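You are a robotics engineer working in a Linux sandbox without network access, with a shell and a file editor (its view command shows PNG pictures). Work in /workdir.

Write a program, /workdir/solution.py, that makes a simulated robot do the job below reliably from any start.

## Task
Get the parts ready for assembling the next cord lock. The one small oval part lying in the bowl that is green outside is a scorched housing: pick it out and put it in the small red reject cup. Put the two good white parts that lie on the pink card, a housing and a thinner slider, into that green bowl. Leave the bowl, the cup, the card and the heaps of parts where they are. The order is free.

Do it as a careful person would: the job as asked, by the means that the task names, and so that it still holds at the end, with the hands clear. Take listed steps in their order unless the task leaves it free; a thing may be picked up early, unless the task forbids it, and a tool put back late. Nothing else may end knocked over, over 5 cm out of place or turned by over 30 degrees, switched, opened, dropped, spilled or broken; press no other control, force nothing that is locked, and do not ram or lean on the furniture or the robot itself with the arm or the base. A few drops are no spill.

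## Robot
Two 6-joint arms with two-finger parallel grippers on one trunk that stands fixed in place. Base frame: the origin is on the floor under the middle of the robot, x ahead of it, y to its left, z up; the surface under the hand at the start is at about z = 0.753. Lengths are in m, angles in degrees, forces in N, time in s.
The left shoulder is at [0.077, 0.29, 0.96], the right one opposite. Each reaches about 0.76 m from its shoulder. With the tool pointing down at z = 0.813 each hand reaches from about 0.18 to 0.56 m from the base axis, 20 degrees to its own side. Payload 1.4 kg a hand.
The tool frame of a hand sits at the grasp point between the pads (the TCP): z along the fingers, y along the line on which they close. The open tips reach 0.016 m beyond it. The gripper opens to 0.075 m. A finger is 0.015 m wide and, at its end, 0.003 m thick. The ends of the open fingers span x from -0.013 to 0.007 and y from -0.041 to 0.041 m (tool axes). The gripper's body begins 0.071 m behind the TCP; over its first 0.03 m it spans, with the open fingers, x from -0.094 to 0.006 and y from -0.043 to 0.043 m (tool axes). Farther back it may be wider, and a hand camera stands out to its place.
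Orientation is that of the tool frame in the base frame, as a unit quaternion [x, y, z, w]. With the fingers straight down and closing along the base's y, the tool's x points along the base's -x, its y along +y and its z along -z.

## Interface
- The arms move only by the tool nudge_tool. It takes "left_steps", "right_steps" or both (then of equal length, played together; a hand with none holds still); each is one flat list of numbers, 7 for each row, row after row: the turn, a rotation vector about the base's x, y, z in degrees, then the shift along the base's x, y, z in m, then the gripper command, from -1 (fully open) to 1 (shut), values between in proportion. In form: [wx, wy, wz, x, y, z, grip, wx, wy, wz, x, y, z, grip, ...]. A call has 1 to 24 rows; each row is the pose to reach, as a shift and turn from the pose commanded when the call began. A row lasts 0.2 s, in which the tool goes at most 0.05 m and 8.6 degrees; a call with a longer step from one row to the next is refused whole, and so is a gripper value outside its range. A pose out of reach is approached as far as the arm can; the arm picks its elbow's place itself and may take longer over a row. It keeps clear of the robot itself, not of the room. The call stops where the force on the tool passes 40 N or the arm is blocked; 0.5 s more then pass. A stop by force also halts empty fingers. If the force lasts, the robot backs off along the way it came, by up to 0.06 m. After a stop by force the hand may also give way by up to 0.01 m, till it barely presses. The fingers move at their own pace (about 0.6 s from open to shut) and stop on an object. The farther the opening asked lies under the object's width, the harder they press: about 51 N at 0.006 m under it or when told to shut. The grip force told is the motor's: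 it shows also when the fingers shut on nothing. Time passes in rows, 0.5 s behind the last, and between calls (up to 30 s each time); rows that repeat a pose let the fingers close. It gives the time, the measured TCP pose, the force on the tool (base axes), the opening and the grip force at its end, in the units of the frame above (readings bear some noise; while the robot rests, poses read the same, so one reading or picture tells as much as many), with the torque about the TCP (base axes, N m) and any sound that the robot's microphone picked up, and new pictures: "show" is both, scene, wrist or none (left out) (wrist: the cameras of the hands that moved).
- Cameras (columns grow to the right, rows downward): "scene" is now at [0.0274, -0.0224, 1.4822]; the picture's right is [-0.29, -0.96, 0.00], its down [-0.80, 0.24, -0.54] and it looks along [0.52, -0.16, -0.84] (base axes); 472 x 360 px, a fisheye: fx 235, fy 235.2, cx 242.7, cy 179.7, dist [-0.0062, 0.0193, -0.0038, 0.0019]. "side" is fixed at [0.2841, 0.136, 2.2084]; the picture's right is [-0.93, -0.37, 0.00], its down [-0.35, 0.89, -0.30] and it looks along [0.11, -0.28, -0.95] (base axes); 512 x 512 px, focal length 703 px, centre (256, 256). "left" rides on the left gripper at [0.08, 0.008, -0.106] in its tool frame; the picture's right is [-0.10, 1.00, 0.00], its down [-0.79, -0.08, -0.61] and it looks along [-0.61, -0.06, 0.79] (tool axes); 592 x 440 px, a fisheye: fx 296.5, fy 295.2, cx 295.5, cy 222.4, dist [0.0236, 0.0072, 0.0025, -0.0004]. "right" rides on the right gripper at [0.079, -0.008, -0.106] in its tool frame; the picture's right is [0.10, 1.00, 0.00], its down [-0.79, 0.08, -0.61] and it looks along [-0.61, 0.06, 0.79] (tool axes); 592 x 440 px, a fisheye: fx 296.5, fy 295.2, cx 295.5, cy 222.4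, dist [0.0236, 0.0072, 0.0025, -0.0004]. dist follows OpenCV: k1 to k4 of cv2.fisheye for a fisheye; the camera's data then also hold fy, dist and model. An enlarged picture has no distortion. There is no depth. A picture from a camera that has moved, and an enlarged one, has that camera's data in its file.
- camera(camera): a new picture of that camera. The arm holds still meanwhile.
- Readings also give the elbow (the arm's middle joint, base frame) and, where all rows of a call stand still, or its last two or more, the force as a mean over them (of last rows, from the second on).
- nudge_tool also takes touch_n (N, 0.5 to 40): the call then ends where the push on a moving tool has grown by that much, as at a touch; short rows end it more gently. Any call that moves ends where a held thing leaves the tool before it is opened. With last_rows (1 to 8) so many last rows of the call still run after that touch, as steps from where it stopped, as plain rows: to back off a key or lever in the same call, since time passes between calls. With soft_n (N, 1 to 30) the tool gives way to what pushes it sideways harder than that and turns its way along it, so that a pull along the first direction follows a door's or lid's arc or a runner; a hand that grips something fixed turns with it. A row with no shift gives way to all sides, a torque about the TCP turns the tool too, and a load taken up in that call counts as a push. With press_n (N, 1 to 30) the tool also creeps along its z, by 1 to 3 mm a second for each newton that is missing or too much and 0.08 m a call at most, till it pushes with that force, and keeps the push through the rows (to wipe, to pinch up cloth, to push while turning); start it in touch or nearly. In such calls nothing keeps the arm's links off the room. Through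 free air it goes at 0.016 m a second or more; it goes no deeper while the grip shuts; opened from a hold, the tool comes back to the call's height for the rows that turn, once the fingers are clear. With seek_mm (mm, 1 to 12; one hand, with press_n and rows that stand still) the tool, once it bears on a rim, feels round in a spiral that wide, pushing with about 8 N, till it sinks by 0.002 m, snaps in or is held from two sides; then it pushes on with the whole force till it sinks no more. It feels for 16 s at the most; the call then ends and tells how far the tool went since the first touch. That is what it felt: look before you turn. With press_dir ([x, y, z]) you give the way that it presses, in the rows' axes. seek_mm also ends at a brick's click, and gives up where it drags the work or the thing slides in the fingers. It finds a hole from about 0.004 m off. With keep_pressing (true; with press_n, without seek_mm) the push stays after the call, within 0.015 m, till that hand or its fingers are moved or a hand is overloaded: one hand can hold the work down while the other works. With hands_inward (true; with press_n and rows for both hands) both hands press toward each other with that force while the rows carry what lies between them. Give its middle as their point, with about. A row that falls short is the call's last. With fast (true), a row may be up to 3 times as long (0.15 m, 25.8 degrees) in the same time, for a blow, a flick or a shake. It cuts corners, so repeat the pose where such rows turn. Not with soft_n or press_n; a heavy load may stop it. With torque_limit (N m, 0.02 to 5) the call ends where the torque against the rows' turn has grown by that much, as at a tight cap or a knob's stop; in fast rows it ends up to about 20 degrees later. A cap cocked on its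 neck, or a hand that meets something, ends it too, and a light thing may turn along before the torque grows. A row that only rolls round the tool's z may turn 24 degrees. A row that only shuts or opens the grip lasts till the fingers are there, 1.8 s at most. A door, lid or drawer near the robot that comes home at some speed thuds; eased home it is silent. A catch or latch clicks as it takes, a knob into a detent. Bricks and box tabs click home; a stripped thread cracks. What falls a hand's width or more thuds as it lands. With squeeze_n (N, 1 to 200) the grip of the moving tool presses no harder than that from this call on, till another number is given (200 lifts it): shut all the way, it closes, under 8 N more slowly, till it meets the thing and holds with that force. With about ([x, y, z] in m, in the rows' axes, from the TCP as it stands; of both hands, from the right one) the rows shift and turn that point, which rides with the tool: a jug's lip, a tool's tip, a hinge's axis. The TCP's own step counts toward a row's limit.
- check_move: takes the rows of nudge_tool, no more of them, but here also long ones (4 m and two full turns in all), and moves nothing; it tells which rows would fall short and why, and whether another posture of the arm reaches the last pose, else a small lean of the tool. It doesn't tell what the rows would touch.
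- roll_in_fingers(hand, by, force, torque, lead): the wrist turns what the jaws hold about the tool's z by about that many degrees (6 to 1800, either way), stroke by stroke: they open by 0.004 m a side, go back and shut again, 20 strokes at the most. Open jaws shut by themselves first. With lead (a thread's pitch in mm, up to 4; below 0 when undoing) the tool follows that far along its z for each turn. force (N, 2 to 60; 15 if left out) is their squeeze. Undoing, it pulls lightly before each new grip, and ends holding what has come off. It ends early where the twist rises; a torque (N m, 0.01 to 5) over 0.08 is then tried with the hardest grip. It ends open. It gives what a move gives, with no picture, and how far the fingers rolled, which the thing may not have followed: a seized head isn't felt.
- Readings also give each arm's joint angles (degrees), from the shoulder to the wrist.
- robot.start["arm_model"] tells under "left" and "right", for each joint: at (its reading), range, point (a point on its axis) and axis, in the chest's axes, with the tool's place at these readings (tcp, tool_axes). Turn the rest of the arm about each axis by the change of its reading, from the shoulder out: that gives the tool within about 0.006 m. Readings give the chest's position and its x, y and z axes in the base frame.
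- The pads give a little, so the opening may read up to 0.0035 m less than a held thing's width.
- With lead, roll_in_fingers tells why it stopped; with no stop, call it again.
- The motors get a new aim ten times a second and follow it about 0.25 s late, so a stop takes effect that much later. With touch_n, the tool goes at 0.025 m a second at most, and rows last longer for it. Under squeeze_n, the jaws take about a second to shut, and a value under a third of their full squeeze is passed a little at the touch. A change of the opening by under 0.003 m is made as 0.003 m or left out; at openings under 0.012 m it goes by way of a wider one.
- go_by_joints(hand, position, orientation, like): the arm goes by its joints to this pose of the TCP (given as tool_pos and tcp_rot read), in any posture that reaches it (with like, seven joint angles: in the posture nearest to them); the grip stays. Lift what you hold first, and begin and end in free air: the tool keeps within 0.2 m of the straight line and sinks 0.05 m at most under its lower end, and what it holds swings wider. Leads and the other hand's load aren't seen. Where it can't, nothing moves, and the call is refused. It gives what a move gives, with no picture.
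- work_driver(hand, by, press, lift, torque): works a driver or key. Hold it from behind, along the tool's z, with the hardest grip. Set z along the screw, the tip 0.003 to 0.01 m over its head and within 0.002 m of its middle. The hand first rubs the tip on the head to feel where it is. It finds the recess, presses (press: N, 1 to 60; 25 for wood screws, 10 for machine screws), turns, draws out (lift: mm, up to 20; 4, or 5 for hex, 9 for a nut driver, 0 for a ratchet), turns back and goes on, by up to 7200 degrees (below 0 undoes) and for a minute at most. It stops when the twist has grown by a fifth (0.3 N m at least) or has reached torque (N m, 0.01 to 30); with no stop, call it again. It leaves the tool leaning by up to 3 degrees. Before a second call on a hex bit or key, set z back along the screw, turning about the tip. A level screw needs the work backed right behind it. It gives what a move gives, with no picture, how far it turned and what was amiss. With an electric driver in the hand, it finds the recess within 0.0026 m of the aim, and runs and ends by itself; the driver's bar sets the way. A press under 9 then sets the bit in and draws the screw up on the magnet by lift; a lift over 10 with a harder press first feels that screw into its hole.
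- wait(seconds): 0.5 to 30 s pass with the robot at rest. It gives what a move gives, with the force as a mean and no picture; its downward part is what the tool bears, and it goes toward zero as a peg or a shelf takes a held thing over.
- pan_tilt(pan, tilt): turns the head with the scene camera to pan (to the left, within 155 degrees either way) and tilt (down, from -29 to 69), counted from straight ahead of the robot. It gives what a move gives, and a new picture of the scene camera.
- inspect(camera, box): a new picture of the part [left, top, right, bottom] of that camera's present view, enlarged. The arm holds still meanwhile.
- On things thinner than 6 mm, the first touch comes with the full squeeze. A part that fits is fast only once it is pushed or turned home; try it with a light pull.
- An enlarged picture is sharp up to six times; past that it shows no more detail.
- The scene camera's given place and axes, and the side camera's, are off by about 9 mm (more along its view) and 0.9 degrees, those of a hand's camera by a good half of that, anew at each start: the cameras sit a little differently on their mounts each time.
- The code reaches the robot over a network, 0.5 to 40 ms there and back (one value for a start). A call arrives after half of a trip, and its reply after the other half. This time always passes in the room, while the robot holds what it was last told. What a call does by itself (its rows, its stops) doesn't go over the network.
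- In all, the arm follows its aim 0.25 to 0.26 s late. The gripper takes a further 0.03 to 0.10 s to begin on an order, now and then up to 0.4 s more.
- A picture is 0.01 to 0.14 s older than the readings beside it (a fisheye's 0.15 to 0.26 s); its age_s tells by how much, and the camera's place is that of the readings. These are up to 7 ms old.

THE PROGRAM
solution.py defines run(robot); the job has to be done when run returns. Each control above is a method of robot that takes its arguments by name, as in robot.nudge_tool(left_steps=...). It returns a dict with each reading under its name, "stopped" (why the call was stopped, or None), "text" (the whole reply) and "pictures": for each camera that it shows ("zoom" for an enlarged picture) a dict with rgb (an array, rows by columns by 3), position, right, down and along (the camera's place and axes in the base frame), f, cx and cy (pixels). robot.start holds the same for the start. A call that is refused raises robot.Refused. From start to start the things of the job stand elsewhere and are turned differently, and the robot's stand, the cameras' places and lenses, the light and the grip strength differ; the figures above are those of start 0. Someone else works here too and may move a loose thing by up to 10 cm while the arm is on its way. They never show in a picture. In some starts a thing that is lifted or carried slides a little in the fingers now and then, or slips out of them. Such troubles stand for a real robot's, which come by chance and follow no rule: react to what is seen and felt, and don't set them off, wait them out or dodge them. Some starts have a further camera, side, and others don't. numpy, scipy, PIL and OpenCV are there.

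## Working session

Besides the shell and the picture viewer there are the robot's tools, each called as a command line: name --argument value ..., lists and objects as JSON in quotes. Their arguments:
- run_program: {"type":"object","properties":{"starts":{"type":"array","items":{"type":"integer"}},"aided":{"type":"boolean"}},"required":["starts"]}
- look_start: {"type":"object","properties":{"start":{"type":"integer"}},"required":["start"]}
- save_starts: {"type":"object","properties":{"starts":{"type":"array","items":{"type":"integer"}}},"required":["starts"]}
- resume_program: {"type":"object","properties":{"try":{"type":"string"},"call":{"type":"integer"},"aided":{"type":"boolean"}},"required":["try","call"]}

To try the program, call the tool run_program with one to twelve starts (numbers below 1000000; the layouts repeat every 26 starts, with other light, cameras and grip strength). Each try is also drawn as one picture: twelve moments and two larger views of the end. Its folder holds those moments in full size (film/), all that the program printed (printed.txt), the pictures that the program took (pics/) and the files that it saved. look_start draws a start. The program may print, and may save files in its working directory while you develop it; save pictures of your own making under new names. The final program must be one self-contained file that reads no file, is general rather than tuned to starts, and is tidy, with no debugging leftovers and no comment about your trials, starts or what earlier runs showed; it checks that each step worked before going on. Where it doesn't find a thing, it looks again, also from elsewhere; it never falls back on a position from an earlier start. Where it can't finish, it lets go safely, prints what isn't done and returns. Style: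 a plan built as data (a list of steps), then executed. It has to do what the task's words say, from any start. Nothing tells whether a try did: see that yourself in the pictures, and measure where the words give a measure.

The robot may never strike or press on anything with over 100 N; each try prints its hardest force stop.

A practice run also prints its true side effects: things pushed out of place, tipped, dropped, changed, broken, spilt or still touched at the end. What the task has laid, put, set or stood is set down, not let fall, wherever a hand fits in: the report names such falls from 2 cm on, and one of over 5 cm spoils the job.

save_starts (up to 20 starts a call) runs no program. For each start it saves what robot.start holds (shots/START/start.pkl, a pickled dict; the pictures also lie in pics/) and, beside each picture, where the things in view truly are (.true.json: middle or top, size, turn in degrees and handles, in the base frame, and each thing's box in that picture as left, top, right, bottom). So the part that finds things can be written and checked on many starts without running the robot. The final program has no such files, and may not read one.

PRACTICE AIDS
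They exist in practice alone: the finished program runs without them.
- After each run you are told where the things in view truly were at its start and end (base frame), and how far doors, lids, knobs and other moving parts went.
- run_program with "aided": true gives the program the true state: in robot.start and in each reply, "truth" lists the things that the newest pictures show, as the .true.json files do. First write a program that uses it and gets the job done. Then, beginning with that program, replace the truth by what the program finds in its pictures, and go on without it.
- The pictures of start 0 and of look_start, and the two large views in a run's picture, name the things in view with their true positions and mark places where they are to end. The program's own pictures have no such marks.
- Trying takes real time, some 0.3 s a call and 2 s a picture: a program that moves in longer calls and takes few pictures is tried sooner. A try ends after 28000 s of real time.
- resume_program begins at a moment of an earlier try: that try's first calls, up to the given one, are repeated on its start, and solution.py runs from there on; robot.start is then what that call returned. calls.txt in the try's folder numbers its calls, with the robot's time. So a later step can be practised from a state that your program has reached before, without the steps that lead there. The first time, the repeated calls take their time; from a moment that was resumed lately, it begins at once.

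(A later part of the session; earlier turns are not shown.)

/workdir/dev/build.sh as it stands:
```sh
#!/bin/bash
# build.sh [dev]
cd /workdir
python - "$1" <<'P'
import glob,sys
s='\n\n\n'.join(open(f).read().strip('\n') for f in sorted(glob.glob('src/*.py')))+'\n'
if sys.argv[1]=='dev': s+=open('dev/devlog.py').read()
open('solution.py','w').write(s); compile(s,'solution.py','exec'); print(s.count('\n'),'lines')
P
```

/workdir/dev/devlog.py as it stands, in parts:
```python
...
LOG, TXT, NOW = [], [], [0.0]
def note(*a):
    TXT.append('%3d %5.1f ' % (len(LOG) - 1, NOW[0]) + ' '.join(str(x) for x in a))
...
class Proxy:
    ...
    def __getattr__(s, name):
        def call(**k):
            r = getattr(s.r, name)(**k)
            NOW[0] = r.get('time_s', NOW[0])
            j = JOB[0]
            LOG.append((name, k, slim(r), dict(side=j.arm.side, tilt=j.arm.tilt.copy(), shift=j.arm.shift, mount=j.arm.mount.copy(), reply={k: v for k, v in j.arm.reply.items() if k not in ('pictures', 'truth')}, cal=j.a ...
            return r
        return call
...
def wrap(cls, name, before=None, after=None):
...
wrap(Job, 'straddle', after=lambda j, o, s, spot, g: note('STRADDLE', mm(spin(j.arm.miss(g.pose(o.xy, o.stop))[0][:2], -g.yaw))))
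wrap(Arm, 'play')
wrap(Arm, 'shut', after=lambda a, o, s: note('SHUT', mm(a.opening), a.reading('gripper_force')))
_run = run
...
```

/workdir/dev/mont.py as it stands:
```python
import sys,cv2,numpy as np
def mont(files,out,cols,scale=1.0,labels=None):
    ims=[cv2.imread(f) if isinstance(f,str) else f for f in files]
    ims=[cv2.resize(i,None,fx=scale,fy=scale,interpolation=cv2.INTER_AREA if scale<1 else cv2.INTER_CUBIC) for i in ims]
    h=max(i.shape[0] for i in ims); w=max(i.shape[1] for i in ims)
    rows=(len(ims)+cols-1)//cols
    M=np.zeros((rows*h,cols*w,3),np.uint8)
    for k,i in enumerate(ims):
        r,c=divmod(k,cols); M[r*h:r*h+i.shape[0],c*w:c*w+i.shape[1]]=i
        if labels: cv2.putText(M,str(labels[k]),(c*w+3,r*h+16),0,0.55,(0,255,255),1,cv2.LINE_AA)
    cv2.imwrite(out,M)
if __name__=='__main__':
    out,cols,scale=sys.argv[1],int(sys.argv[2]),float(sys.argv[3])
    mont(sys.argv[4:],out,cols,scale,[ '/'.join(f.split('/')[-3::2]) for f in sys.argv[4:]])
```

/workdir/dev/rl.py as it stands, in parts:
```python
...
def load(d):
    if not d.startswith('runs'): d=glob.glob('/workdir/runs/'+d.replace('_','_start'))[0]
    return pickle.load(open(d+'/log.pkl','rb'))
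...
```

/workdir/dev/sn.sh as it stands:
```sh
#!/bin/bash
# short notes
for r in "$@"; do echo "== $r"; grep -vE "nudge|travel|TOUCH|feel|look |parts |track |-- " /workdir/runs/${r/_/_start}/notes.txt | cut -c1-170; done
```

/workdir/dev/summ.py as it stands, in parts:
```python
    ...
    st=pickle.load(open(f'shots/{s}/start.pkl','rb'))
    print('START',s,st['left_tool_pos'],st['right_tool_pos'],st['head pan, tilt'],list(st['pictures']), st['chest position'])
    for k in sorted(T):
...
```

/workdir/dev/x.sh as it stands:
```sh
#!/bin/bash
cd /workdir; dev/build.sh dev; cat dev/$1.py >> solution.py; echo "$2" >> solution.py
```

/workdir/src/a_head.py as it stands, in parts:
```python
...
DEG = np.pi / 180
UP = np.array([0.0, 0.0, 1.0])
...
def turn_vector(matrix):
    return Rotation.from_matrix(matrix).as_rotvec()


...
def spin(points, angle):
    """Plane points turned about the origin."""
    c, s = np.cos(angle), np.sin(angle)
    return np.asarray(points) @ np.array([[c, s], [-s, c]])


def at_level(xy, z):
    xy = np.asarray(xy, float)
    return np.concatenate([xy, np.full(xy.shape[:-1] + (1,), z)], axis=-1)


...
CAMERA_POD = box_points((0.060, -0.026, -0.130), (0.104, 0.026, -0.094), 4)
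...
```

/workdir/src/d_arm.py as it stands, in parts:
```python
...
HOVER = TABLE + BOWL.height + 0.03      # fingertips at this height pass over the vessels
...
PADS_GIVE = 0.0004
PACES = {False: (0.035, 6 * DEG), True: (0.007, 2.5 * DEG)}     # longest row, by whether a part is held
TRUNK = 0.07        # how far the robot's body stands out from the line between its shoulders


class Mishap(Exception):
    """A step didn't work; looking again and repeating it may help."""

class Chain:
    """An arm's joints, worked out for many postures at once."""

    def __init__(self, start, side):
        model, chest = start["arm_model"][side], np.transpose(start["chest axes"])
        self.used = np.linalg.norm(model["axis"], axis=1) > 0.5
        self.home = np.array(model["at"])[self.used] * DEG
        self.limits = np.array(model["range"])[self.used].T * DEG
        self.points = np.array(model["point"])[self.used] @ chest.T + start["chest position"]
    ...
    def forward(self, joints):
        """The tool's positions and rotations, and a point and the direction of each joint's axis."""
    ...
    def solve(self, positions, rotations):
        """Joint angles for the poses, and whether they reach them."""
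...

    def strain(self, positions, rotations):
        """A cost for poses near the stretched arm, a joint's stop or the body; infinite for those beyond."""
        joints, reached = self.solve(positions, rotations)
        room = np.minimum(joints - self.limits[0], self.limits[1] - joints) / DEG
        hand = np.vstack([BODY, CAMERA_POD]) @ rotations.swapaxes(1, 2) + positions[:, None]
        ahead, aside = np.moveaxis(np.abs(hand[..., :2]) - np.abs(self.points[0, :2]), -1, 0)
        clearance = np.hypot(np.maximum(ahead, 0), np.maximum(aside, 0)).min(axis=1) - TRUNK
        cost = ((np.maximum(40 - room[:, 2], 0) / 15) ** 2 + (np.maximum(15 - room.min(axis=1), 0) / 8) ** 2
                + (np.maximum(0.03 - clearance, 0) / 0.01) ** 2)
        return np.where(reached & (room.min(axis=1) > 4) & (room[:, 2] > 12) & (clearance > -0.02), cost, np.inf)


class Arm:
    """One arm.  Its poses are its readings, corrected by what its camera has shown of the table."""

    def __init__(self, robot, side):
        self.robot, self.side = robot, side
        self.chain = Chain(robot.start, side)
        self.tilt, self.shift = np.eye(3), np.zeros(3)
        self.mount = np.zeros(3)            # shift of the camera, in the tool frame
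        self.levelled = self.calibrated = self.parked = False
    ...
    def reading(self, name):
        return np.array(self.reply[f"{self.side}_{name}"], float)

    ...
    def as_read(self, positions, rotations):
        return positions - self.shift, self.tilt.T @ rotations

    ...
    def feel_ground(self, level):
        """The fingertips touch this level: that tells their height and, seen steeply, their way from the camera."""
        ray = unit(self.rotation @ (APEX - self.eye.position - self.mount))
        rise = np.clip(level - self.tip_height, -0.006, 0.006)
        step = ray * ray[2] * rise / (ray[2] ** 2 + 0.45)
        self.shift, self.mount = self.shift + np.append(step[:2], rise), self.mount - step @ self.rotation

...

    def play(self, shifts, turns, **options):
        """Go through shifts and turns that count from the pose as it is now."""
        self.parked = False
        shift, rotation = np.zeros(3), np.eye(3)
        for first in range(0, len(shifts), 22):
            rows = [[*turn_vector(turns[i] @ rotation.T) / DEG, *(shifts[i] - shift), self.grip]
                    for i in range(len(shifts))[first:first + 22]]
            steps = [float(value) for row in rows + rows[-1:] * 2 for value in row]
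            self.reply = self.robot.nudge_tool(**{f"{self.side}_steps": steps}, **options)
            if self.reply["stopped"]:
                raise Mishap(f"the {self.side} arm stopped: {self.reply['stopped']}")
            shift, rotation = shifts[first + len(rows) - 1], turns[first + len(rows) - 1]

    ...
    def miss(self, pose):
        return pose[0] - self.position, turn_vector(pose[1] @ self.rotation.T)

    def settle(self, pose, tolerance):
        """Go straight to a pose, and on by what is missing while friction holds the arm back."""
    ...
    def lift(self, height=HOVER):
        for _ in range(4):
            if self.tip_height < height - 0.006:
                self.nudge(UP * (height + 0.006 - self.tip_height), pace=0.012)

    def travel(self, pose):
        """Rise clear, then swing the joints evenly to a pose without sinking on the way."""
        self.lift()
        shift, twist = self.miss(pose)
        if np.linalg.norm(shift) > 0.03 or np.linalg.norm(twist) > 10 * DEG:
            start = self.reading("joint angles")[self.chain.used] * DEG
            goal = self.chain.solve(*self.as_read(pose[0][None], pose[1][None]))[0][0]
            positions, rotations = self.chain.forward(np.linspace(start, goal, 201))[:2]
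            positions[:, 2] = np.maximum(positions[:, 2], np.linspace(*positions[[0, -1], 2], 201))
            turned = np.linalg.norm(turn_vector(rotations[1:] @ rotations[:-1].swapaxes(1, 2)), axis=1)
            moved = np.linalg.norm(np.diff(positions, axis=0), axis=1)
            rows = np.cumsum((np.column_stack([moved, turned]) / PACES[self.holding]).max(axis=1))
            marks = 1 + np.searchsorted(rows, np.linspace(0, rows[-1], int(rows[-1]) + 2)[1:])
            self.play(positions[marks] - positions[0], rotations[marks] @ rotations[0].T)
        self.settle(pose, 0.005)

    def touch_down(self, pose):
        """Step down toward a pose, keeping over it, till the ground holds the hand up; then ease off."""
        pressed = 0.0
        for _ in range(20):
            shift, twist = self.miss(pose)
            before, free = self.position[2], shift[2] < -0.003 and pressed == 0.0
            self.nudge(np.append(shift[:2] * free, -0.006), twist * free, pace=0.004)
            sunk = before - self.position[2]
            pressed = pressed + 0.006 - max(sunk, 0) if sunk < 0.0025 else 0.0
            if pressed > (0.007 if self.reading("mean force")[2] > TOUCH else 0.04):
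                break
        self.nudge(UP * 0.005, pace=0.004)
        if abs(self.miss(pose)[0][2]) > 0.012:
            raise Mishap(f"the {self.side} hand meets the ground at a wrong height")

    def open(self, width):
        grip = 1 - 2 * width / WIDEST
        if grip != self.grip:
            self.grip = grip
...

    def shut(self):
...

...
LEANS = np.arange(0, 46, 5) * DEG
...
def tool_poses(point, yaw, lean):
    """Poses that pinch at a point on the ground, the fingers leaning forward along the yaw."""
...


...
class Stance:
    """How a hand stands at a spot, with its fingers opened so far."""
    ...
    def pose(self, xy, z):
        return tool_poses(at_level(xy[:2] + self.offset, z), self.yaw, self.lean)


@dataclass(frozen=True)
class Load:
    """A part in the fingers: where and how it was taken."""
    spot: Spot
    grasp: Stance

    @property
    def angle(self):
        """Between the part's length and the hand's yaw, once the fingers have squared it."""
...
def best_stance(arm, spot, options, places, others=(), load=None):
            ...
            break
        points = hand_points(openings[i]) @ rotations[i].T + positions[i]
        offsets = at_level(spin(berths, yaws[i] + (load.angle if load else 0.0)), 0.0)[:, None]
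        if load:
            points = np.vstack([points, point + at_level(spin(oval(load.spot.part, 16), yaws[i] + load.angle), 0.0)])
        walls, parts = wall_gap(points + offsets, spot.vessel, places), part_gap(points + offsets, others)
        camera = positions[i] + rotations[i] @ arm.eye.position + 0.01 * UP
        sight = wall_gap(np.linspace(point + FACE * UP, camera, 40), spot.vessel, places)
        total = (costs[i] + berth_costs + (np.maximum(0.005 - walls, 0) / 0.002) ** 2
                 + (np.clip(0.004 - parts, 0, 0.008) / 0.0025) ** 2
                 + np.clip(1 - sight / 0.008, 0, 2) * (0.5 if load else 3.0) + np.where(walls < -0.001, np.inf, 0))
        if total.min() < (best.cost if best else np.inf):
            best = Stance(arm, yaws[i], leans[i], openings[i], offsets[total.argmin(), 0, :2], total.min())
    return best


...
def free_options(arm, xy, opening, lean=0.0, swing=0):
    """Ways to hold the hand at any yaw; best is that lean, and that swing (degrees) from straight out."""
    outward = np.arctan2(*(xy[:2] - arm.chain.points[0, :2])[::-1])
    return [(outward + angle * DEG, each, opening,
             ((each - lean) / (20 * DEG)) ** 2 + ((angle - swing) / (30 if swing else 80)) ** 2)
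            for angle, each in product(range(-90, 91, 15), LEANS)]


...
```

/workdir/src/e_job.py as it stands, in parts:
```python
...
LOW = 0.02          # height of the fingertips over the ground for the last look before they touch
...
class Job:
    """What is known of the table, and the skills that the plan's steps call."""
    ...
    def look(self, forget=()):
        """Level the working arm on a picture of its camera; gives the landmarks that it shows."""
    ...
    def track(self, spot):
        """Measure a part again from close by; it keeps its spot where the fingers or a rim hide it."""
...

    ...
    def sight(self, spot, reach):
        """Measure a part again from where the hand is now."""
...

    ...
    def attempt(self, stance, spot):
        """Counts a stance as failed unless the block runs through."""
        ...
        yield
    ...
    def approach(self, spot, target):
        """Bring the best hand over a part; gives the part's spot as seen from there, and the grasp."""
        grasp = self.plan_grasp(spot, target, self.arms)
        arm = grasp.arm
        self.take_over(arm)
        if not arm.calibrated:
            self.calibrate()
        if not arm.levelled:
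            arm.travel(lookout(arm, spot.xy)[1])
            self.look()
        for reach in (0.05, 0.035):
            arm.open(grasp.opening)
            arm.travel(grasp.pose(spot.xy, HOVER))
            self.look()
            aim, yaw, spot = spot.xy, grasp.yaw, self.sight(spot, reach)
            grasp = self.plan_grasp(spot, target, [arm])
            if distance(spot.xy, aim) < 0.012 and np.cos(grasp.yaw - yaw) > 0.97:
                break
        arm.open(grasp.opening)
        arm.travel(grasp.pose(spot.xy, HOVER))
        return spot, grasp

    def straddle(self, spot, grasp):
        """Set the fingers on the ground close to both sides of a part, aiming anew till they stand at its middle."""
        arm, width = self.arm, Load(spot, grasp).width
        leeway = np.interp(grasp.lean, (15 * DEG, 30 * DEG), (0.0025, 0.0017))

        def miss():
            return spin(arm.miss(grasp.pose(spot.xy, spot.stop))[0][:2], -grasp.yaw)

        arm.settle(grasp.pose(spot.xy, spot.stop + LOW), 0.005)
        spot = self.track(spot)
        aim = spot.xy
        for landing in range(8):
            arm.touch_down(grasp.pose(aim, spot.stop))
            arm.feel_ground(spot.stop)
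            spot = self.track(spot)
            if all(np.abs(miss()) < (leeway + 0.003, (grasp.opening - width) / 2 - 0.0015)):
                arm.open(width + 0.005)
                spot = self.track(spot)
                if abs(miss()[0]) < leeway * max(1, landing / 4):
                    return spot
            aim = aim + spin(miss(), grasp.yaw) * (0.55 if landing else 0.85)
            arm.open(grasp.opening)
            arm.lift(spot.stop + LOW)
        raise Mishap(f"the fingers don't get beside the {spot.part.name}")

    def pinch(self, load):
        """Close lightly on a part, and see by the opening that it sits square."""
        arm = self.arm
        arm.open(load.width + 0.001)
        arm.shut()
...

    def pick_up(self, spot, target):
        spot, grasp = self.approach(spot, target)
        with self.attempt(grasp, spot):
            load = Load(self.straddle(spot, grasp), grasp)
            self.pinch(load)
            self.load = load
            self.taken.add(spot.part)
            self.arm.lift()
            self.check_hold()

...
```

```bash
cd /workdir && tail -42 runs/029_start19/notes.txt | head -16 | cut -c1-170; python - <<'E'
import sys; sys.path.insert(0,'dev')
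from rl import *
L=load('029_19')
for i in range(len(L)-9,len(L)):
    print(i,[l for l in L[i][2]['text'].split('\n') if not l.startswith(('left_','right_','chest','head','time','right joints'))], L[i][2].get('right_joint angles'))
E
dev/sn.sh 029_11 | tail -42
```

```text
 56  74.6 -- put_in
 57  79.8   travel right [ 200.2 -220.5  846. ] miss [-3.2 -0.7 -5.3] [ 38.4 -11.1   0.  145.3  43.2  89.5 -38.4]
 58  79.8 look right tilt [-2.6  1.1] shift [-0.7 -0.8  1.9] bowl[ 337.3 -258.5]  cup[ 198.6 -204.3]
 59  79.8 parts [ 198.6 -204.3] 0.028 | earlier @[ 198.2 -217.3] 2  cup 1.46
 60  86.2   travel right [ 196.5 -198.4  847.1] miss [-0.7  0.8 -0.5] [ 14.3 -16.1   0.  152.   45.6  53.2 -96.4]
 61  86.2 look right tilt [-2.2  2.2] shift [-0.7 -0.8 -3.3]  cup[ 201.3 -207. ]
 62  88.5    nudge [  1.9  -1.9 -30.8] got [  1.8  -1.9 -30. ] tw [-0.2 -0.7 -0. ] tip z 45.3 F [-0.3  1.6  2.8] op 16.6
 62  88.5 RELEASE right yaw 110 lean 35 op 25 off [-3.4  9.4] cost 12.8
 63  89.6    nudge [  0.1   0.  -18.3] got [  0.5   0.3 -15.8] tw [-0.2 -0.1  0. ] tip z 29.5 F [-0.9  0.2  1.7] op 16.6
 64  90.5    nudge [-0.4 -0.3 -6. ] got [ 0.3  0.3 -0.5] tw [-0.4  0.1 -0. ] tip z 29.0 F [ 0.  -0.2  1.3] op 16.6
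Traceback (most recent call last):
  File "solution.py", line 1514, in run
    _run(Proxy(robot))
    ~~~~^^^^^^^^^^^^^^
  File "solution.py", line 1448, in run
    reason = carry_out(job, step)
56 [] [11.7, 15.7, 0.0, 117.3, 46.5, 88.9, -31.4]
57 [] [38.4, -11.1, 0.0, 145.3, 43.2, 89.5, -38.4]
58 ['taken'] None
59 ['3.69 times; it has an f, cx and cy of its own'] None
60 [] [14.3, -16.1, 0.0, 152.0, 45.6, 53.2, -96.4]
61 ['taken'] None
62 [] [13.4, -9.9, 0.0, 156.3, 35.3, 53.3, -97.6]
63 ["right hand out of reach, approached as far as the arm can: row 3 (row 3: the arm would meet the robot's body; short by 0.003 m and 0.0 degrees)"] [13.5, -5.9, 0.0, 158.2, 29.1, 53.3, -97.5]
64 ["right hand out of reach, approached as far as the arm can: row 2 (row 2: the arm would meet the robot's body; short by 0.006 m and 0.0 degrees)"] [13.6, -5.7, 0.0, 158.3, 28.7, 53.3, -97.5]
 36  52.4 STRADDLE [-1.1 -1.3]
 38  55.6 SHUT 16.5 6.8
 51  86.2 RELEASE left yaw -78 lean 30 op 25 off [ 2.  -9.8] cost 3.8
 69 108.2 GRASP left yaw -5 lean 40 op 39 off [0. 0.] cost 5.9
 74 115.1 GRASP left yaw -5 lean 40 op 39 off [0. 0.] cost 5.9
 87 131.4 STRADDLE [ 0.  -0.9]
 89 134.0 SHUT 25.1 6.6
 97 148.7 RELEASE left yaw -17 lean 30 op 34 off [10.7 -3.4] cost 0.8
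114 168.9 GRASP left yaw -6 lean 45 op 36 off [0. 0.] cost 5.5
118 174.8 GRASP left yaw -5 lean 45 op 36 off [0. 0.] cost 5.5
130 189.6 STRADDLE [-0.8  1.2]
132 192.4 SHUT 21.5 2.8
133 194.7 !! play the left arm stopped: stopped in row 5 (left hand): the held thing left the tool; the commanded pose is now the measured one
139 201.6 GRASP left yaw -21 lean 40 op 36 off [0. 0.] cost 5.7
143 205.9 GRASP left yaw -21 lean 40 op 36 off [0. 0.] cost 5.8
172 241.4 STRADDLE [ 1.4 -2.1]
174 244.1 SHUT 22.1 6.0
175 245.9 !! play the left arm stopped: stopped in row 6 (left hand): the held thing left the tool; the commanded pose is now the measured one
181 252.8 GRASP left yaw -28 lean 40 op 36 off [0. 0.] cost 7.6
186 259.0 GRASP left yaw -29 lean 40 op 36 off [0. 0.] cost 7.7
198 273.6 STRADDLE [-1.4 -0.5]
200 276.5 SHUT 21.8 5.9
203 287.2 !! play the left arm stopped: stopped in row 19 (left hand): the held thing left the tool; the commanded pose is now the measured one
215 294.1 GRASP left yaw -96 lean 25 op 36 off [0. 0.] cost 9.7
219 306.5 !! pick_up the slider isn't seen where it lay
226 315.4 GRASP left yaw -96 lean 25 op 36 off [0. 0.] cost 9.1
230 322.2 GRASP left yaw -96 lean 25 op 36 off [0. 0.] cost 9.6
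242 336.1 STRADDLE [-0.  -0.1]
244 339.7 SHUT 0.0 15.9
244 339.7 !! pick_up the fingers don't have the slider by its sides
250 346.8 GRASP left yaw -98 lean 25 op 36 off [0. 0.] cost 10.7
255 352.7 GRASP left yaw -98 lean 25 op 36 off [0. 0.] cost 13.0
268 367.8 STRADDLE [ 0.8 -3.7]
270 374.9 SHUT 12.3 2.4
270 374.9 !! pick_up the fingers don't have the slider by its sides
280 387.4 GRASP left yaw 48 lean 40 op 36 off [0. 0.] cost 5.0
285 396.4 GRASP left yaw 47 lean 35 op 36 off [0. 0.] cost 4.1
312 430.6 STRADDLE [ 1.4 -2.9]
314 434.2 SHUT 0.0 8.0
314 434.2 !! pick_up the fingers don't have the slider by its sides
320 441.4 GRASP left yaw -95 lean 20 op 36 off [0. 0.] cost 11.6
326 452.7 !! pick_up the slider isn't seen where it lay
```

```bash
cd /workdir && cat dev/x_map.py; cat > dev/x_cup.py <<'E'

def _run(robot):
    job = Job(robot); arm = job.arms[0]
    xy = np.array([0.202, -0.214])
    arm.travel(tool_poses(np.array([0.26, -0.18, 0.87]), 0.5, 0.0))
    seen = set()
    for xy in (np.array([0.202, -0.214]), np.array([0.222, -0.202]), np.array([0.225, -0.29])):
        out = np.arctan2(*(xy - arm.chain.points[0, :2])[::-1]); print(xy, out / DEG)
        for lean in (-20, -10, 0, 10, 20, 35):
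            row = []
            for a in range(-105, 106, 15):
                p, R = tool_poses(at_level(xy, 0.757), out + a * DEG, lean * DEG)
                s, t = arm.miss((p, R))
                steps = [*(t / DEG), 0, 0, 0, -1, *(t / DEG), *(s + UP * 0.08), -1, *(t / DEG), *(s - UP * 0.012), -1]
                r = robot.check_move(right_steps=[float(v) for v in steps]); txt = r['text']
                q, ok = arm.chain.solve(p[None] - UP * 0.012, R[None])
                key = ''.join(c for c in txt if not c.isdigit() and c != '-')
                if key not in seen and len(seen) < 4: seen.add(key); note(list(r), txt)
                row.append('%3d%s' % (q[0, 2] / DEG, 'B' if 'body' in txt else 'x' if 'short by' in txt else ' '))
            print('%3d' % lean, ' '.join(row))
E
dev/x.sh x_cup ""
```

```text
def _run(robot):
    job = Job(robot); job.survey(); job.calibrate(); spot = job.locate(SLIDER, CARD, BOWL)
    arm = job.arm
    arm.open(0.0)
    g = Stance(arm, 90 * DEG, 0.0, 0.0, np.zeros(2), 0)
    arm.travel(g.pose(spot.xy, HOVER)); job.look(); spot = job.pick_out(SLIDER, spot.xy, 0.03, GROUND) or spot
    for dy, dxs in ROWS:
        out = []
        arm.travel(g.pose(spot.xy + np.array([dxs[0], dy]) / 1000, HOVER))
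        for dx in dxs:
            xy = spot.xy + np.array([dx, dy]) / 1000
            try:
                arm.settle(g.pose(xy, GROUND + 0.018), 0.004)
                arm.touch_down(g.pose(xy, GROUND))
            except Mishap as e: out.append('M')
            out.append('%d(%.0f):%.1f' % (dx, dx - arm.miss(g.pose(xy, GROUND))[0][0] * 1000, (arm.tip_height - GROUND) * 1000))
            arm.lift(GROUND + 0.018)
        print('dy', dy, *out)
1519 lines
```

run_program --starts '[19]' --aided true

```text
start 19: the program ran to its end; ended at 7 s after 271 calls; force stops 0; side effects: none; picture: runs/030_start19/film.png
truly, at the start (base frame, m): scorched cord lock housing middle [0.339, -0.269, 0.761], turned 45.0 degrees; reject cup middle [0.202, -0.214, 0.768], turned -8.0 degrees; cord lock housing middle [0.332, -0.417, 0.754], turned 45.0 degrees; weighing bowl middle [0.339, -0.269, 0.775], turned 45.0 degrees; cord lock slider middle [0.305, -0.446, 0.753], turned 45.0 degrees; cord lock housing middle [0.111, -0.978, 0.768], turned -35.0 degrees; cord lock housing middle [0.098, -0.955, 0.766], turned 163.0 degrees; cord lock housing middle [0.1, -0.942, 0.76], turned -147.0 degrees; cord lock housing middle [0.136, -0.953, 0.763], turned 123.0 degrees; cord lock housing middle [0.12, -0.953, 0.769], turned 78.0 degrees; cord lock housing middle [0.138, -0.97, 0.767], turned 129.0 degrees; cord lock housing middle [0.115, -0.934, 0.765], turned 94.0 degrees; cord lock housing middle [0.074, -0.932, 0.759], turned -77.0 degrees; cord lock housing middle [0.074, -0.96, 0.766], turned -104.0 degrees; cord lock housing middle [0.14, -0.94, 0.77], turned -22.0 degrees; cord lock housing middle [0.13, -0.918, 0.76], turned -39.0 degrees
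truly, at the end (base frame, m): scorched cord lock housing middle [0.339, -0.269, 0.761], turned 45.0 degrees; reject cup middle [0.202, -0.214, 0.768], turned -8.0 degrees; cord lock housing middle [0.332, -0.417, 0.754], turned 45.0 degrees; weighing bowl middle [0.339, -0.269, 0.775], turned 45.0 degrees; cord lock slider middle [0.305, -0.446, 0.753], turned 45.0 degrees; cord lock housing middle [0.111, -0.978, 0.768], turned -35.0 degrees; cord lock housing middle [0.098, -0.955, 0.766], turned 163.0 degrees; cord lock housing middle [0.1, -0.942, 0.76], turned -147.0 degrees; cord lock housing middle [0.136, -0.953, 0.763], turned 123.0 degrees; cord lock housing middle [0.12, -0.953, 0.769], turned 78.0 degrees; cord lock housing middle [0.138, -0.97, 0.767], turned 129.0 degrees; cord lock housing middle [0.115, -0.934, 0.765], turned 94.0 degrees; cord lock housing middle [0.074, -0.932, 0.759], turned -77.0 degrees; cord lock housing middle [0.074, -0.96, 0.766], turned -104.0 degrees; cord lock housing middle [0.14, -0.94, 0.77], turned -22.0 degrees; cord lock housing middle [0.13, -0.918, 0.76], turned -39.0 degrees
[ 0.2 -0.2] 31.18264486749378
-20 157B 150B 144  139  134  131  129  129  129  131B 134B 139B 144B 150B 157B
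-10 160B 155B 150  146  143  141  139  139  139B 141B 143B 146B 150B 155B 160B
  0 160B 158B 155B 153  151  150  149B 149B 149B 150B 151B 153B 155B 158B 160B
 10 159B 159B 159B 159B 159B 158B 158B 158B 158B 158B 159B 159B 159B 159B 159B
 20 156B 158B 160B 163B 165B 167B 168B 168B 168B 167B 165B 163B 160B 158B 156B
 35 147x 153B 159B 166B 172B 175B 175B 175B 175B 175B 172B 166B 159B 153B 147x
[ 0.2 -0.2] 31.15569278485779
-20 153  145  139  133  129  125  123  122  123  125  129  133B 139B 145B 153B
-10 155  150  145  141  138  135  133  133  133  135  138B 141B 145B 150B 155B
  0 155B 153  150  148  146  144  144  143  144  144B 146B 148B 150B 153B 155B
 10 154B 154B 153B 153B 153B 153B 153B 153B 153B 153B 153B 153B 153B 154B 154B
 20 150B 153B 155B 158B 160B 162B 163B 163B 163B 162B 160B 158B 155B 153B 150B
 35 142x 148B 155B 161B 168B 173B 175B 175B 175B 173B 168B 161B 155B 148B 142x
[ 0.2 -0.3] 3.4661336979754487
-20 157B 150B 144  139  135  131  130  129  130  131  135  139  144  150B 157B
-10 160B 155B 150  146  143  141  139  139  139  141  143  146  150B 155B 160B
  0 161x 158B 155  153  151  150  149  149B 149  150  151  153  155B 158B 161B
 10 159x 159B 159B 159B 159B 159B 159B 159B 159B 159B 159B 159B 159B 159B 159B
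 20 156x 158x 161B 163B 165B 167B 168B 168B 168B 167B 165B 163B 161B 158B 156B
 35 148x 153x 159B 166B 172B 175B 175B 175B 175B 175B 172B 166B 159B 153B 148x
robot s 3, calls 272, real s 35
```

```bash
cd /workdir && cut -c1-600 runs/030_start19/notes.txt
```

```text
  1   2.7   travel right [ 260.9 -179.5  886. ] miss [-0.4 -0.3 -2.4] [ 30.5   4.9   0.  120.8  53.8  89.7   1.5]
  2   2.7 ['stopped', 'text', 'right hand would fall short', 'truth', 'pictures'] right hand would fall short: row 2, 3 (row 2: the arm would meet the robot's body; short by 0.005 m and 0.0 degrees; no clear posture reaches the last pose from here; it does with the tool turned by [-4.0, 14.0, 5.0] degrees about the base axes)
  3   2.7 ['stopped', 'text', 'right hand would fall short', 'truth', 'pictures'] right hand would fall short: row 3 (row 3: the arm would meet the robot's body; short by 0.076 m and 0.0 degrees; no clear posture reaches the last pose from here; it does with the tool turned by [-7.0, 12.0, 5.0] degrees about the base axes)
  4   2.7 ['stopped', 'text', 'every row is in reach', 'truth', 'pictures'] every row is in reach
 14   2.7 ['stopped', 'text', 'right hand would fall short', 'truth', 'pictures'] right hand would fall short: row 2, 3 (row 2: the arm would meet the robot's body; short by 0.022 m and 0.0 degrees; no clear posture reaches the last pose from here)
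```

```bash
cd /workdir && python - <<'E'
import pickle
s=pickle.load(open('shots/19/start.pkl','rb')); print(s['left_tool_pos'], s['right_tool_pos'])
p='src/d_arm.py'; s=open(p).read()
a=s.index('    def strain'); b=s.index('class Arm:')
s=s[:a]+'''    def strain(self, positions, rotations):
        """A cost for poses near the stretched arm, a joint's stop or the arm's own foot; infinite for those beyond."""
        joints, reached = self.solve(positions, rotations)
        room = np.minimum(joints - self.limits[0], self.limits[1] - joints).min(axis=1) / DEG
        bend = joints[:, 2] / DEG
        camera = CAMERA_POD @ rotations.swapaxes(1, 2) + positions[:, None]
        from_foot = np.linalg.norm(camera[..., :2] - self.points[0, :2], axis=-1).min(axis=1) - FOOT
        cost = (shortfall(bend, 42, 15) + shortfall(FOLDED - bend, 12, 5) + shortfall(room, 15, 8)
                + shortfall(from_foot, 0.025, 0.01))
        return np.where(reached & (room > 4) & (bend > 14) & (bend < FOLDED) & (from_foot > 0), cost, np.inf)


'''+s[b:]
s=s.replace("TRUNK = 0.07        # how far the robot's body stands out from the line between its shoulders\n","FOOT = 0.045        # radius of the column that an arm stands on\nFOLDED = 154        # degrees at the elbow, where the wrist meets the shoulder\n")
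s=s.replace('''(np.maximum(0.005 - walls, 0) / 0.002) ** 2
                 + (np.clip(0.004 - parts, 0, 0.008) / 0.0025) ** 2
''','''shortfall(walls, 0.005, 0.002) + shortfall(np.maximum(parts, -0.004), 0.004, 0.0025)
''')
s=s.replace('''class Chain:''','''def shortfall(value, wanted, scale):
    """A cost that grows as a value falls under the wanted one."""
    return (np.maximum(wanted - value, 0) / scale) ** 2


class Chain:''')
s=s.replace("product(range(-90, 91, 15), LEANS)]","product(range(-90, 91, 15), (-10 * DEG, -5 * DEG, *LEANS))]")
s=s.replace('self.reading("mean force")[2]','self.reading("contact_force")[2]')
open(p,'w').write(s)
E
grep -n "shortfall" src/d_arm.py; grep -nE "nudge|travel|!!|SHUT|track" runs/029_start11/notes.txt | awk '$2>=126 && $2<=134 || $2>=170 && $2<=176 || $2>=196 && $2<=205' | cut -c1-170 | head; awk '($1>=126 && $1<=134) || ($1>=170 && $1<=176) || ($1>=196 && $1<=205)' runs/029_start11/notes.txt | cut -c1-150
```

```text
[0.3049, 0.3022, 0.9943] [0.2926, -0.3868, 0.994]
18:def shortfall(value, wanted, scale):
64:        cost = (shortfall(bend, 42, 15) + shortfall(FOLDED - bend, 12, 5) + shortfall(room, 15, 8)
65:                + shortfall(from_foot, 0.025, 0.01))
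327:        total = (costs[i] + berth_costs + shortfall(walls, 0.005, 0.002) + shortfall(np.maximum(parts, -0.004), 0.004, 0.0025)
144:115 172.9    nudge [0. 0. 0.] got [-0.2  0.  -0.8] tw [0. 0. 0.] tip z 141.2 F [-0.9  1.1  1.4] op 36.7
145:116 174.8   travel left [626.    3.5 846.3] miss [2.6 0.4 1.4] [ 30.6  68.    0.   37.2  35.2 105.8  19.1]
149:118 174.8   travel left [626.4   0.7 846.3] miss [ 3.  -2.4  1.5] [ 30.6  68.    0.   37.2  35.2 105.8  19.1]
170:135 198.0    nudge [0. 0. 0.] got [0.1 0.2 0. ] tw [0. 0. 0.] tip z 7.0 F [ 0.  -0.2 -1.2] op 30.0
171:136 200.3    nudge [ 0.  0. 79.] got [-0.9  1.2 67. ] tw [0. 0. 0.] tip z 73.8 F [ 2.4 -2.1 -1.4] op 30.0
172:137 201.6    nudge [ 0.   0.  12.2] got [-0.5  0.1  8.7] tw [0. 0. 0.] tip z 82.4 F [ 1.9 -1.1 -1.9] op 30.0
178:140 204.4    nudge [0. 0. 0.] got [ 0.4 -0.4  4.6] tw [0. 0. 0.] tip z 84.8 F [ 6.4 -3.  -1.3] op 36.0
126 186.5    nudge [-0.  0. -6.] got [ 0.3  0.3 -0.4] tw [-0.  0. -0.] tip z 1.6 F [-9.8  6.8  6.3] op 36.8
127 187.8    nudge [0. 0. 5.] got [0.1 0.2 0.2] tw [0. 0. 0.] tip z 1.8 F [-8.4  5.5  5.4] op 36.7
127 187.8 TOUCH miss [-0.6 -0.3  1.4] [-0.3  0.3 -0.4]
127 187.8 feel [-8.  -4.7 10.3]
128 187.8 track slider@[632.8   0.4] 90 - 1.65 from heel [ 1.3 -0.1]
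129 189.6    nudge [0. 0. 0.] got [ 2.1 -1.3  1. ] tw [0. 0. 0.] tip z 4.5 F [-4.5  2.   2.9] op 27.7
130 189.6 track slider@[632.6   0.5] 90 - 1.52 from heel [-1.4  1.2]
130 189.6 STRADDLE [-0.8  1.2]
131 191.1    nudge [0. 0. 0.] got [ 1.1 -1.6 -0.9] tw [0. 0. 0.] tip z 3.5 F [-6.7  3.5  4. ] op 23.8
132 192.4    nudge [0. 0. 0.] got [0.1 0.1 0. ] tw [0. 0. 0.] tip z 3.5 F [-4.7  3.4  2. ] op 21.5
132 192.4 SHUT 21.5 2.8
133 194.7 !! play the left arm stopped: stopped in row 5 (left hand): the held thing left the tool; the commanded pose is now the measured one
133 194.7 -- recover
170 239.9 track slider@[615.   -4.8] 68 - 1.60 from heel [ 2.2 -0.6]
171 241.4    nudge [0. 0. 0.] got [ 1.2  1.3 -0.4] tw [0. 0. 0.] tip z 2.9 F [-6.2  3.5  2.4] op 27.9
172 241.4 track slider@[614.9  -4.5] 68 - 1.52 from heel [ 1.3 -2.1]
172 241.4 STRADDLE [ 1.4 -2.1]
173 242.8    nudge [0. 0. 0.] got [ 0.1 -0.2 -0.1] tw [0. 0. 0.] tip z 2.8 F [-0.2  0.   5.1] op 23.9
174 244.1    nudge [0. 0. 0.] got [0.4 0.4 0.1] tw [0. 0. 0.] tip z 2.9 F [-2.1  0.3  3.3] op 22.1
174 244.1 SHUT 22.1 6.0
175 245.9 !! play the left arm stopped: stopped in row 6 (left hand): the held thing left the tool; the commanded pose is now the measured one
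175 245.9 -- recover
196 272.1 track slider@[619.6  -0.2] 60 - 1.56 from heel [ 1.3 -0.1]
197 273.6    nudge [0. 0. 0.] got [ 1.6 -0.6 -0.2] tw [0. 0. 0.] tip z 3.1 F [-7.7  3.9  3.7] op 27.9
198 273.6 track slider@[618.6   0.3] 61 - 1.45 from heel [-1.6 -0.5]
198 273.6 STRADDLE [-1.4 -0.5]
199 275.2    nudge [0. 0. 0.] got [ 1.2 -0.1  0.2] tw [0. 0. 0.] tip z 3.4 F [-2.4  0.7  2.5] op 23.9
200 276.5    nudge [0. 0. 0.] got [ 0.3  0.3 -0.3] tw [0. 0. 0.] tip z 3.0 F [-7.7  4.1  3.5] op 21.8
200 276.5 SHUT 21.8 5.9
201 279.8    nudge [ 0.  0. 83.] got [-8.1  4.  52.9] tw [0. 0. 0.] tip z 55.7 F [ 0.9 -0.5 -3.4] op 21.8
202 281.7    nudge [ 0.   0.  30.3] got [ 2.7 -0.9 38. ] tw [0. 0. 0.] tip z 93.8 F [-2.1  0.3 -0.8] op 21.8
202 281.7 -- put_in
203 287.2 !! play the left arm stopped: stopped in row 19 (left hand): the held thing left the tool; the commanded pose is now the measured one
203 287.2 -- recover
205 290.6    nudge [0. 0. 0.] got [-0.1 -0.2  0. ] tw [0. 0. 0.] tip z 83.0 F [-0.4 -0.4  0. ] op 30.0
205 290.6 -- locate
```

```bash
cd /workdir && python - <<'E'
import sys,re; sys.path.insert(0,'dev')
from rl import *
L=[l for l in load('030_19') if l[0]=='check_move']
print(repr(L[0][2]['right hand would fall short'])[:60], repr(L[2][2]['every row is in reach']))
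for p in range(3):
  for le in range(3):
    row=[]
    for a in range(15):
        t=L[p*90+le*15+a][2]['text']; m=re.search(r'\(row (\d).*?short by ([\d.]+) m and ([\d.]+)',t)
        row.append('%s:%2d/%-2d'%(m[1],float(m[2])*1000,float(m[3])) if m else '   .   ')
    print(p,le,' '.join(row))
E
```

```text
"row 2, 3 (row 2: the arm would meet the robot's body; short ''
0 0 2: 5/0  3:76/0     .       .       .       .       .       .       .    3:85/0  2: 6/0  2:14/0  2:22/0  2:25/0  2:24/0 
0 1 2: 6/0  3:89/0     .       .       .       .       .       .    3:63/0  2: 4/0  2: 7/0  2:11/0  2:17/0  2:18/0  2:17/0 
0 2 2: 7/0  2: 4/0  3:78/0     .       .       .    3:74/0  3:88/0  3:85/0  2: 5/0  2: 8/0  2: 8/0  2:13/0  2:13/0  2:11/0 
1 0    .       .       .       .       .       .       .       .       .       .       .    3:91/0  2: 7/0  2:11/0  2:12/0 
1 1    .       .       .       .       .       .       .       .       .       .    3:50/0  3:75/0  3:90/0  3:93/0  3:93/0 
1 2 3:52/0     .       .       .       .       .       .       .       .    3:44/0  3:56/0  3:62/0  3:80/0  3:84/0  3:83/0 
2 0 2: 4/0  3:52/0     .       .       .       .       .       .       .       .       .       .       .    3:90/0  2:11/0 
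2 1 3:84/0  3:50/0     .       .       .       .       .       .       .       .       .       .    3:25/0  3:75/0  3:87/0 
2 2 1: 1/5  3:50/0     .       .       .       .       .    2: 4/0     .       .       .       .    3:50/0  3:60/0  3:76/0 
```

```bash
cd /workdir && python - <<'E'
p='src/d_arm.py'; s=open(p).read()
a=s.index('    def strain'); b=s.index('class Arm:')
s=s[:a]+'''    def strain(self, positions, rotations):
        """A cost for poses near a joint's stop or the stretched or folded arm; infinite for those beyond."""
        joints, reached = self.solve(positions, rotations)
        room = np.minimum(joints - self.limits[0], self.limits[1] - joints).min(axis=1) / DEG
        bend = joints[:, 2] / DEG
        cost = shortfall(room, 15, 8) + shortfall(bend, 42, 15) + shortfall(FOLDED - bend, 12, 6)
        return np.where(reached & (room > 4) & (bend > 14) & (bend < FOLDED), cost, np.inf)


'''+s[b:]
s=s.replace("FOOT = 0.045        # radius of the column that an arm stands on\n","")
a=s.index('    def travel'); b=s.index('    def touch_down')
s=s[:a]+'''    def way_to(self, pose, count):
        """Shifts and turns that swing the joints evenly to a pose, without sinking on the way."""
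        start = self.reading("joint angles")[self.chain.used] * DEG
        goal = self.chain.solve(*self.as_read(pose[0][None], pose[1][None]))[0][0]
        positions, rotations = self.chain.forward(np.linspace(start, goal, count))[:2]
        positions[:, 2] = np.maximum(positions[:, 2], np.linspace(*positions[[0, -1], 2], count))
        return positions - positions[0], rotations @ rotations[0].T

    def gets_down_to(self, pose):
        """Ask the robot whether its own body lets the hand come down to a pose."""
        shifts, turns = self.way_to((pose[0] + 0.08 * UP, pose[1]), 7)
        rows = [self.row(*step) for step in zip(shifts, turns)] + [self.row(shifts[-1] - 0.09 * UP, turns[-1])]
        reply = self.robot.check_move(**{f"{self.side}_steps": sum(rows, [])})
        return str(len(rows)) not in reply.get(f"{self.side} hand would fall short", "").split("(")[0]

    def travel(self, pose):
        """Rise clear, then go to a pose at an even pace."""
        self.lift()
        shift, twist = self.miss(pose)
        if np.linalg.norm(shift) > 0.03 or np.linalg.norm(twist) > 10 * DEG:
            shifts, turns = self.way_to(pose, 201)
            turned = np.linalg.norm(turn_vector(turns[1:] @ turns[:-1].swapaxes(1, 2)), axis=1)
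            moved = np.linalg.norm(np.diff(shifts, axis=0), axis=1)
            rows = np.cumsum((np.column_stack([moved, turned]) / PACES[self.holding]).max(axis=1))
            marks = 1 + np.searchsorted(rows, np.linspace(0, rows[-1], int(rows[-1]) + 2)[1:])
            self.play(shifts[marks], turns[marks])
        self.settle(pose, 0.005)

'''+s[b:]
a=s.index('    def play'); b=s.index('            if self.reply["stopped"]')
s=s[:a]+'''    def row(self, shift, rotation):
        return [float(value) for value in (*turn_vector(rotation) / DEG, *shift, self.grip)]

    def play(self, shifts, turns, **options):
        """Go through shifts and turns that count from the pose as it is now."""
        self.parked = False
        shift, rotation = np.zeros(3), np.eye(3)
        for first in range(0, len(shifts), 22):
            rows = [self.row(shifts[i] - shift, turns[i] @ rotation.T) for i in range(len(shifts))[first:first + 22]]
            self.reply = self.robot.nudge_tool(**{f"{self.side}_steps": sum(rows + rows[-1:] * 2, [])}, **options)
'''+s[b:]
s=s.replace('''        if total.min() < (best.cost if best else np.inf):
            best = Stance(arm, yaws[i], leans[i], openings[i], offsets[total.argmin(), 0, :2], total.min())
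''','''        stance = Stance(arm, yaws[i], leans[i], openings[i], offsets[total.argmin(), 0, :2], total.min())
        if stance.cost < (best.cost if best else np.inf) and arm.gets_down_to(stance.pose(spot.xy, spot.stop)):
            best = stance
''')
s=s.replace('''        total = (costs[i] + berth_costs + shortfall(walls, 0.005, 0.002) + shortfall(np.maximum(parts, -0.004), 0.004, 0.0025)
                 + np.clip(1 - sight / 0.008, 0, 2) * (0.5 if load else 3.0) + np.where(walls < -0.001, np.inf, 0))
''','''        total = (costs[i] + berth_costs + np.where(walls < -0.001, np.inf, shortfall(walls, 0.005, 0.002))
                 + shortfall(np.maximum(parts, -0.004), 0.004, 0.0025)
                 + np.clip(1 - sight / 0.008, 0, 2) * (0.5 if load else 3.0))
''')
open(p,'w').write(s)

p='src/e_job.py'; s=open(p).read()
s=s.replace('''            arm.open(grasp.opening)
            arm.travel(grasp.pose(spot.xy, HOVER))
            self.look()
            aim, yaw, spot = spot.xy, grasp.yaw, self.sight(spot, reach)
''','''            with self.attempt(grasp, spot):
                arm.open(grasp.opening)
                arm.travel(grasp.pose(spot.xy, HOVER))
                self.look()
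                aim, yaw, spot = spot.xy, grasp.yaw, self.sight(spot, reach)
''')
a=s.index('    def straddle'); b=s.index('    def pick_up')
s=s[:a]+'''    def straddle(self, spot, grasp):
        """Set the fingers on the ground close to both sides of a part, aiming anew till they stand at its middle."""
        arm, width = self.arm, Load(spot, grasp).width
        arm.settle(grasp.pose(spot.xy, spot.stop + LOW), 0.005)
        spot = self.track(spot)
        aim = spot.xy
        for landing in range(8):
            arm.touch_down(grasp.pose(aim, spot.stop))
            arm.feel_ground(spot.stop)
            spot = self.track(spot)
            if all(np.abs(grasp.miss(spot)) < (grasp.leeway + 0.0025, (grasp.opening - width) / 2 - 0.0015)):
                arm.open(width + 0.001)
                spot = self.track(spot)
                if abs(grasp.miss(spot)[0]) < grasp.leeway * max(1, landing / 5):
                    return spot
            aim = aim + spin(grasp.miss(spot), grasp.yaw) * (0.55 if landing else 0.85)
            arm.open(grasp.opening)
            arm.lift(spot.stop + LOW)
        raise Mishap(f"the fingers don't get beside the {spot.part.name}")

    def pinch(self, load):
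        """Close lightly on a part; the opening and a picture tell whether it sits square."""
        self.arm.shut()
        if abs(self.arm.opening + PADS_GIVE - load.width) > 0.0007:
            raise Mishap(f"the fingers don't have the {load.spot.part.name} by its sides")
        if abs(load.grasp.miss(self.track(load.spot))[0]) > 1.5 * load.grasp.leeway:
            raise Mishap(f"the fingers don't have the {load.spot.part.name} by its middle")

'''+s[b:]
open(p,'w').write(s)
p='src/d_arm.py'; s=open(p).read()
s=s.replace('''        return tool_poses(at_level(xy[:2] + self.offset, z), self.yaw, self.lean)
''','''        return tool_poses(at_level(xy[:2] + self.offset, z), self.yaw, self.lean)

    def miss(self, spot):
        """How far a spot lies ahead and aside of where the hand would pinch it now."""
        return spin(self.arm.miss(self.pose(spot.xy, spot.stop))[0][:2], -self.yaw)

    @property
    def leeway(self):
        """How far ahead or behind a part may lie: leaning fingers reach the ground with a corner only."""
        return np.interp(self.lean, (15 * DEG, 30 * DEG), (0.0025, 0.0016))
''')
open(p,'w').write(s)
p='dev/devlog.py'; s=open(p).read()
s=s.replace("            r = getattr(s.r, name)(**k)\n","            r = getattr(s.r, name)(**k)\n            if name == 'check_move':\n                if 'short' in r['text']: note('check', r['text'][:110])\n                return r\n")
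s=s.replace("            NOW[0] = r.get","            if 'out of reach' in r['text']: note('SHORT', r['text'].split('can:')[1][:100])\n            NOW[0] = r.get")
s=s.replace("wrap(Arm, 'play')\n","wrap(Arm, 'play'); wrap(Job, 'pinch')\n")
open(p,'w').write(s)
E
dev/build.sh dev
```

```text
1544 lines
```

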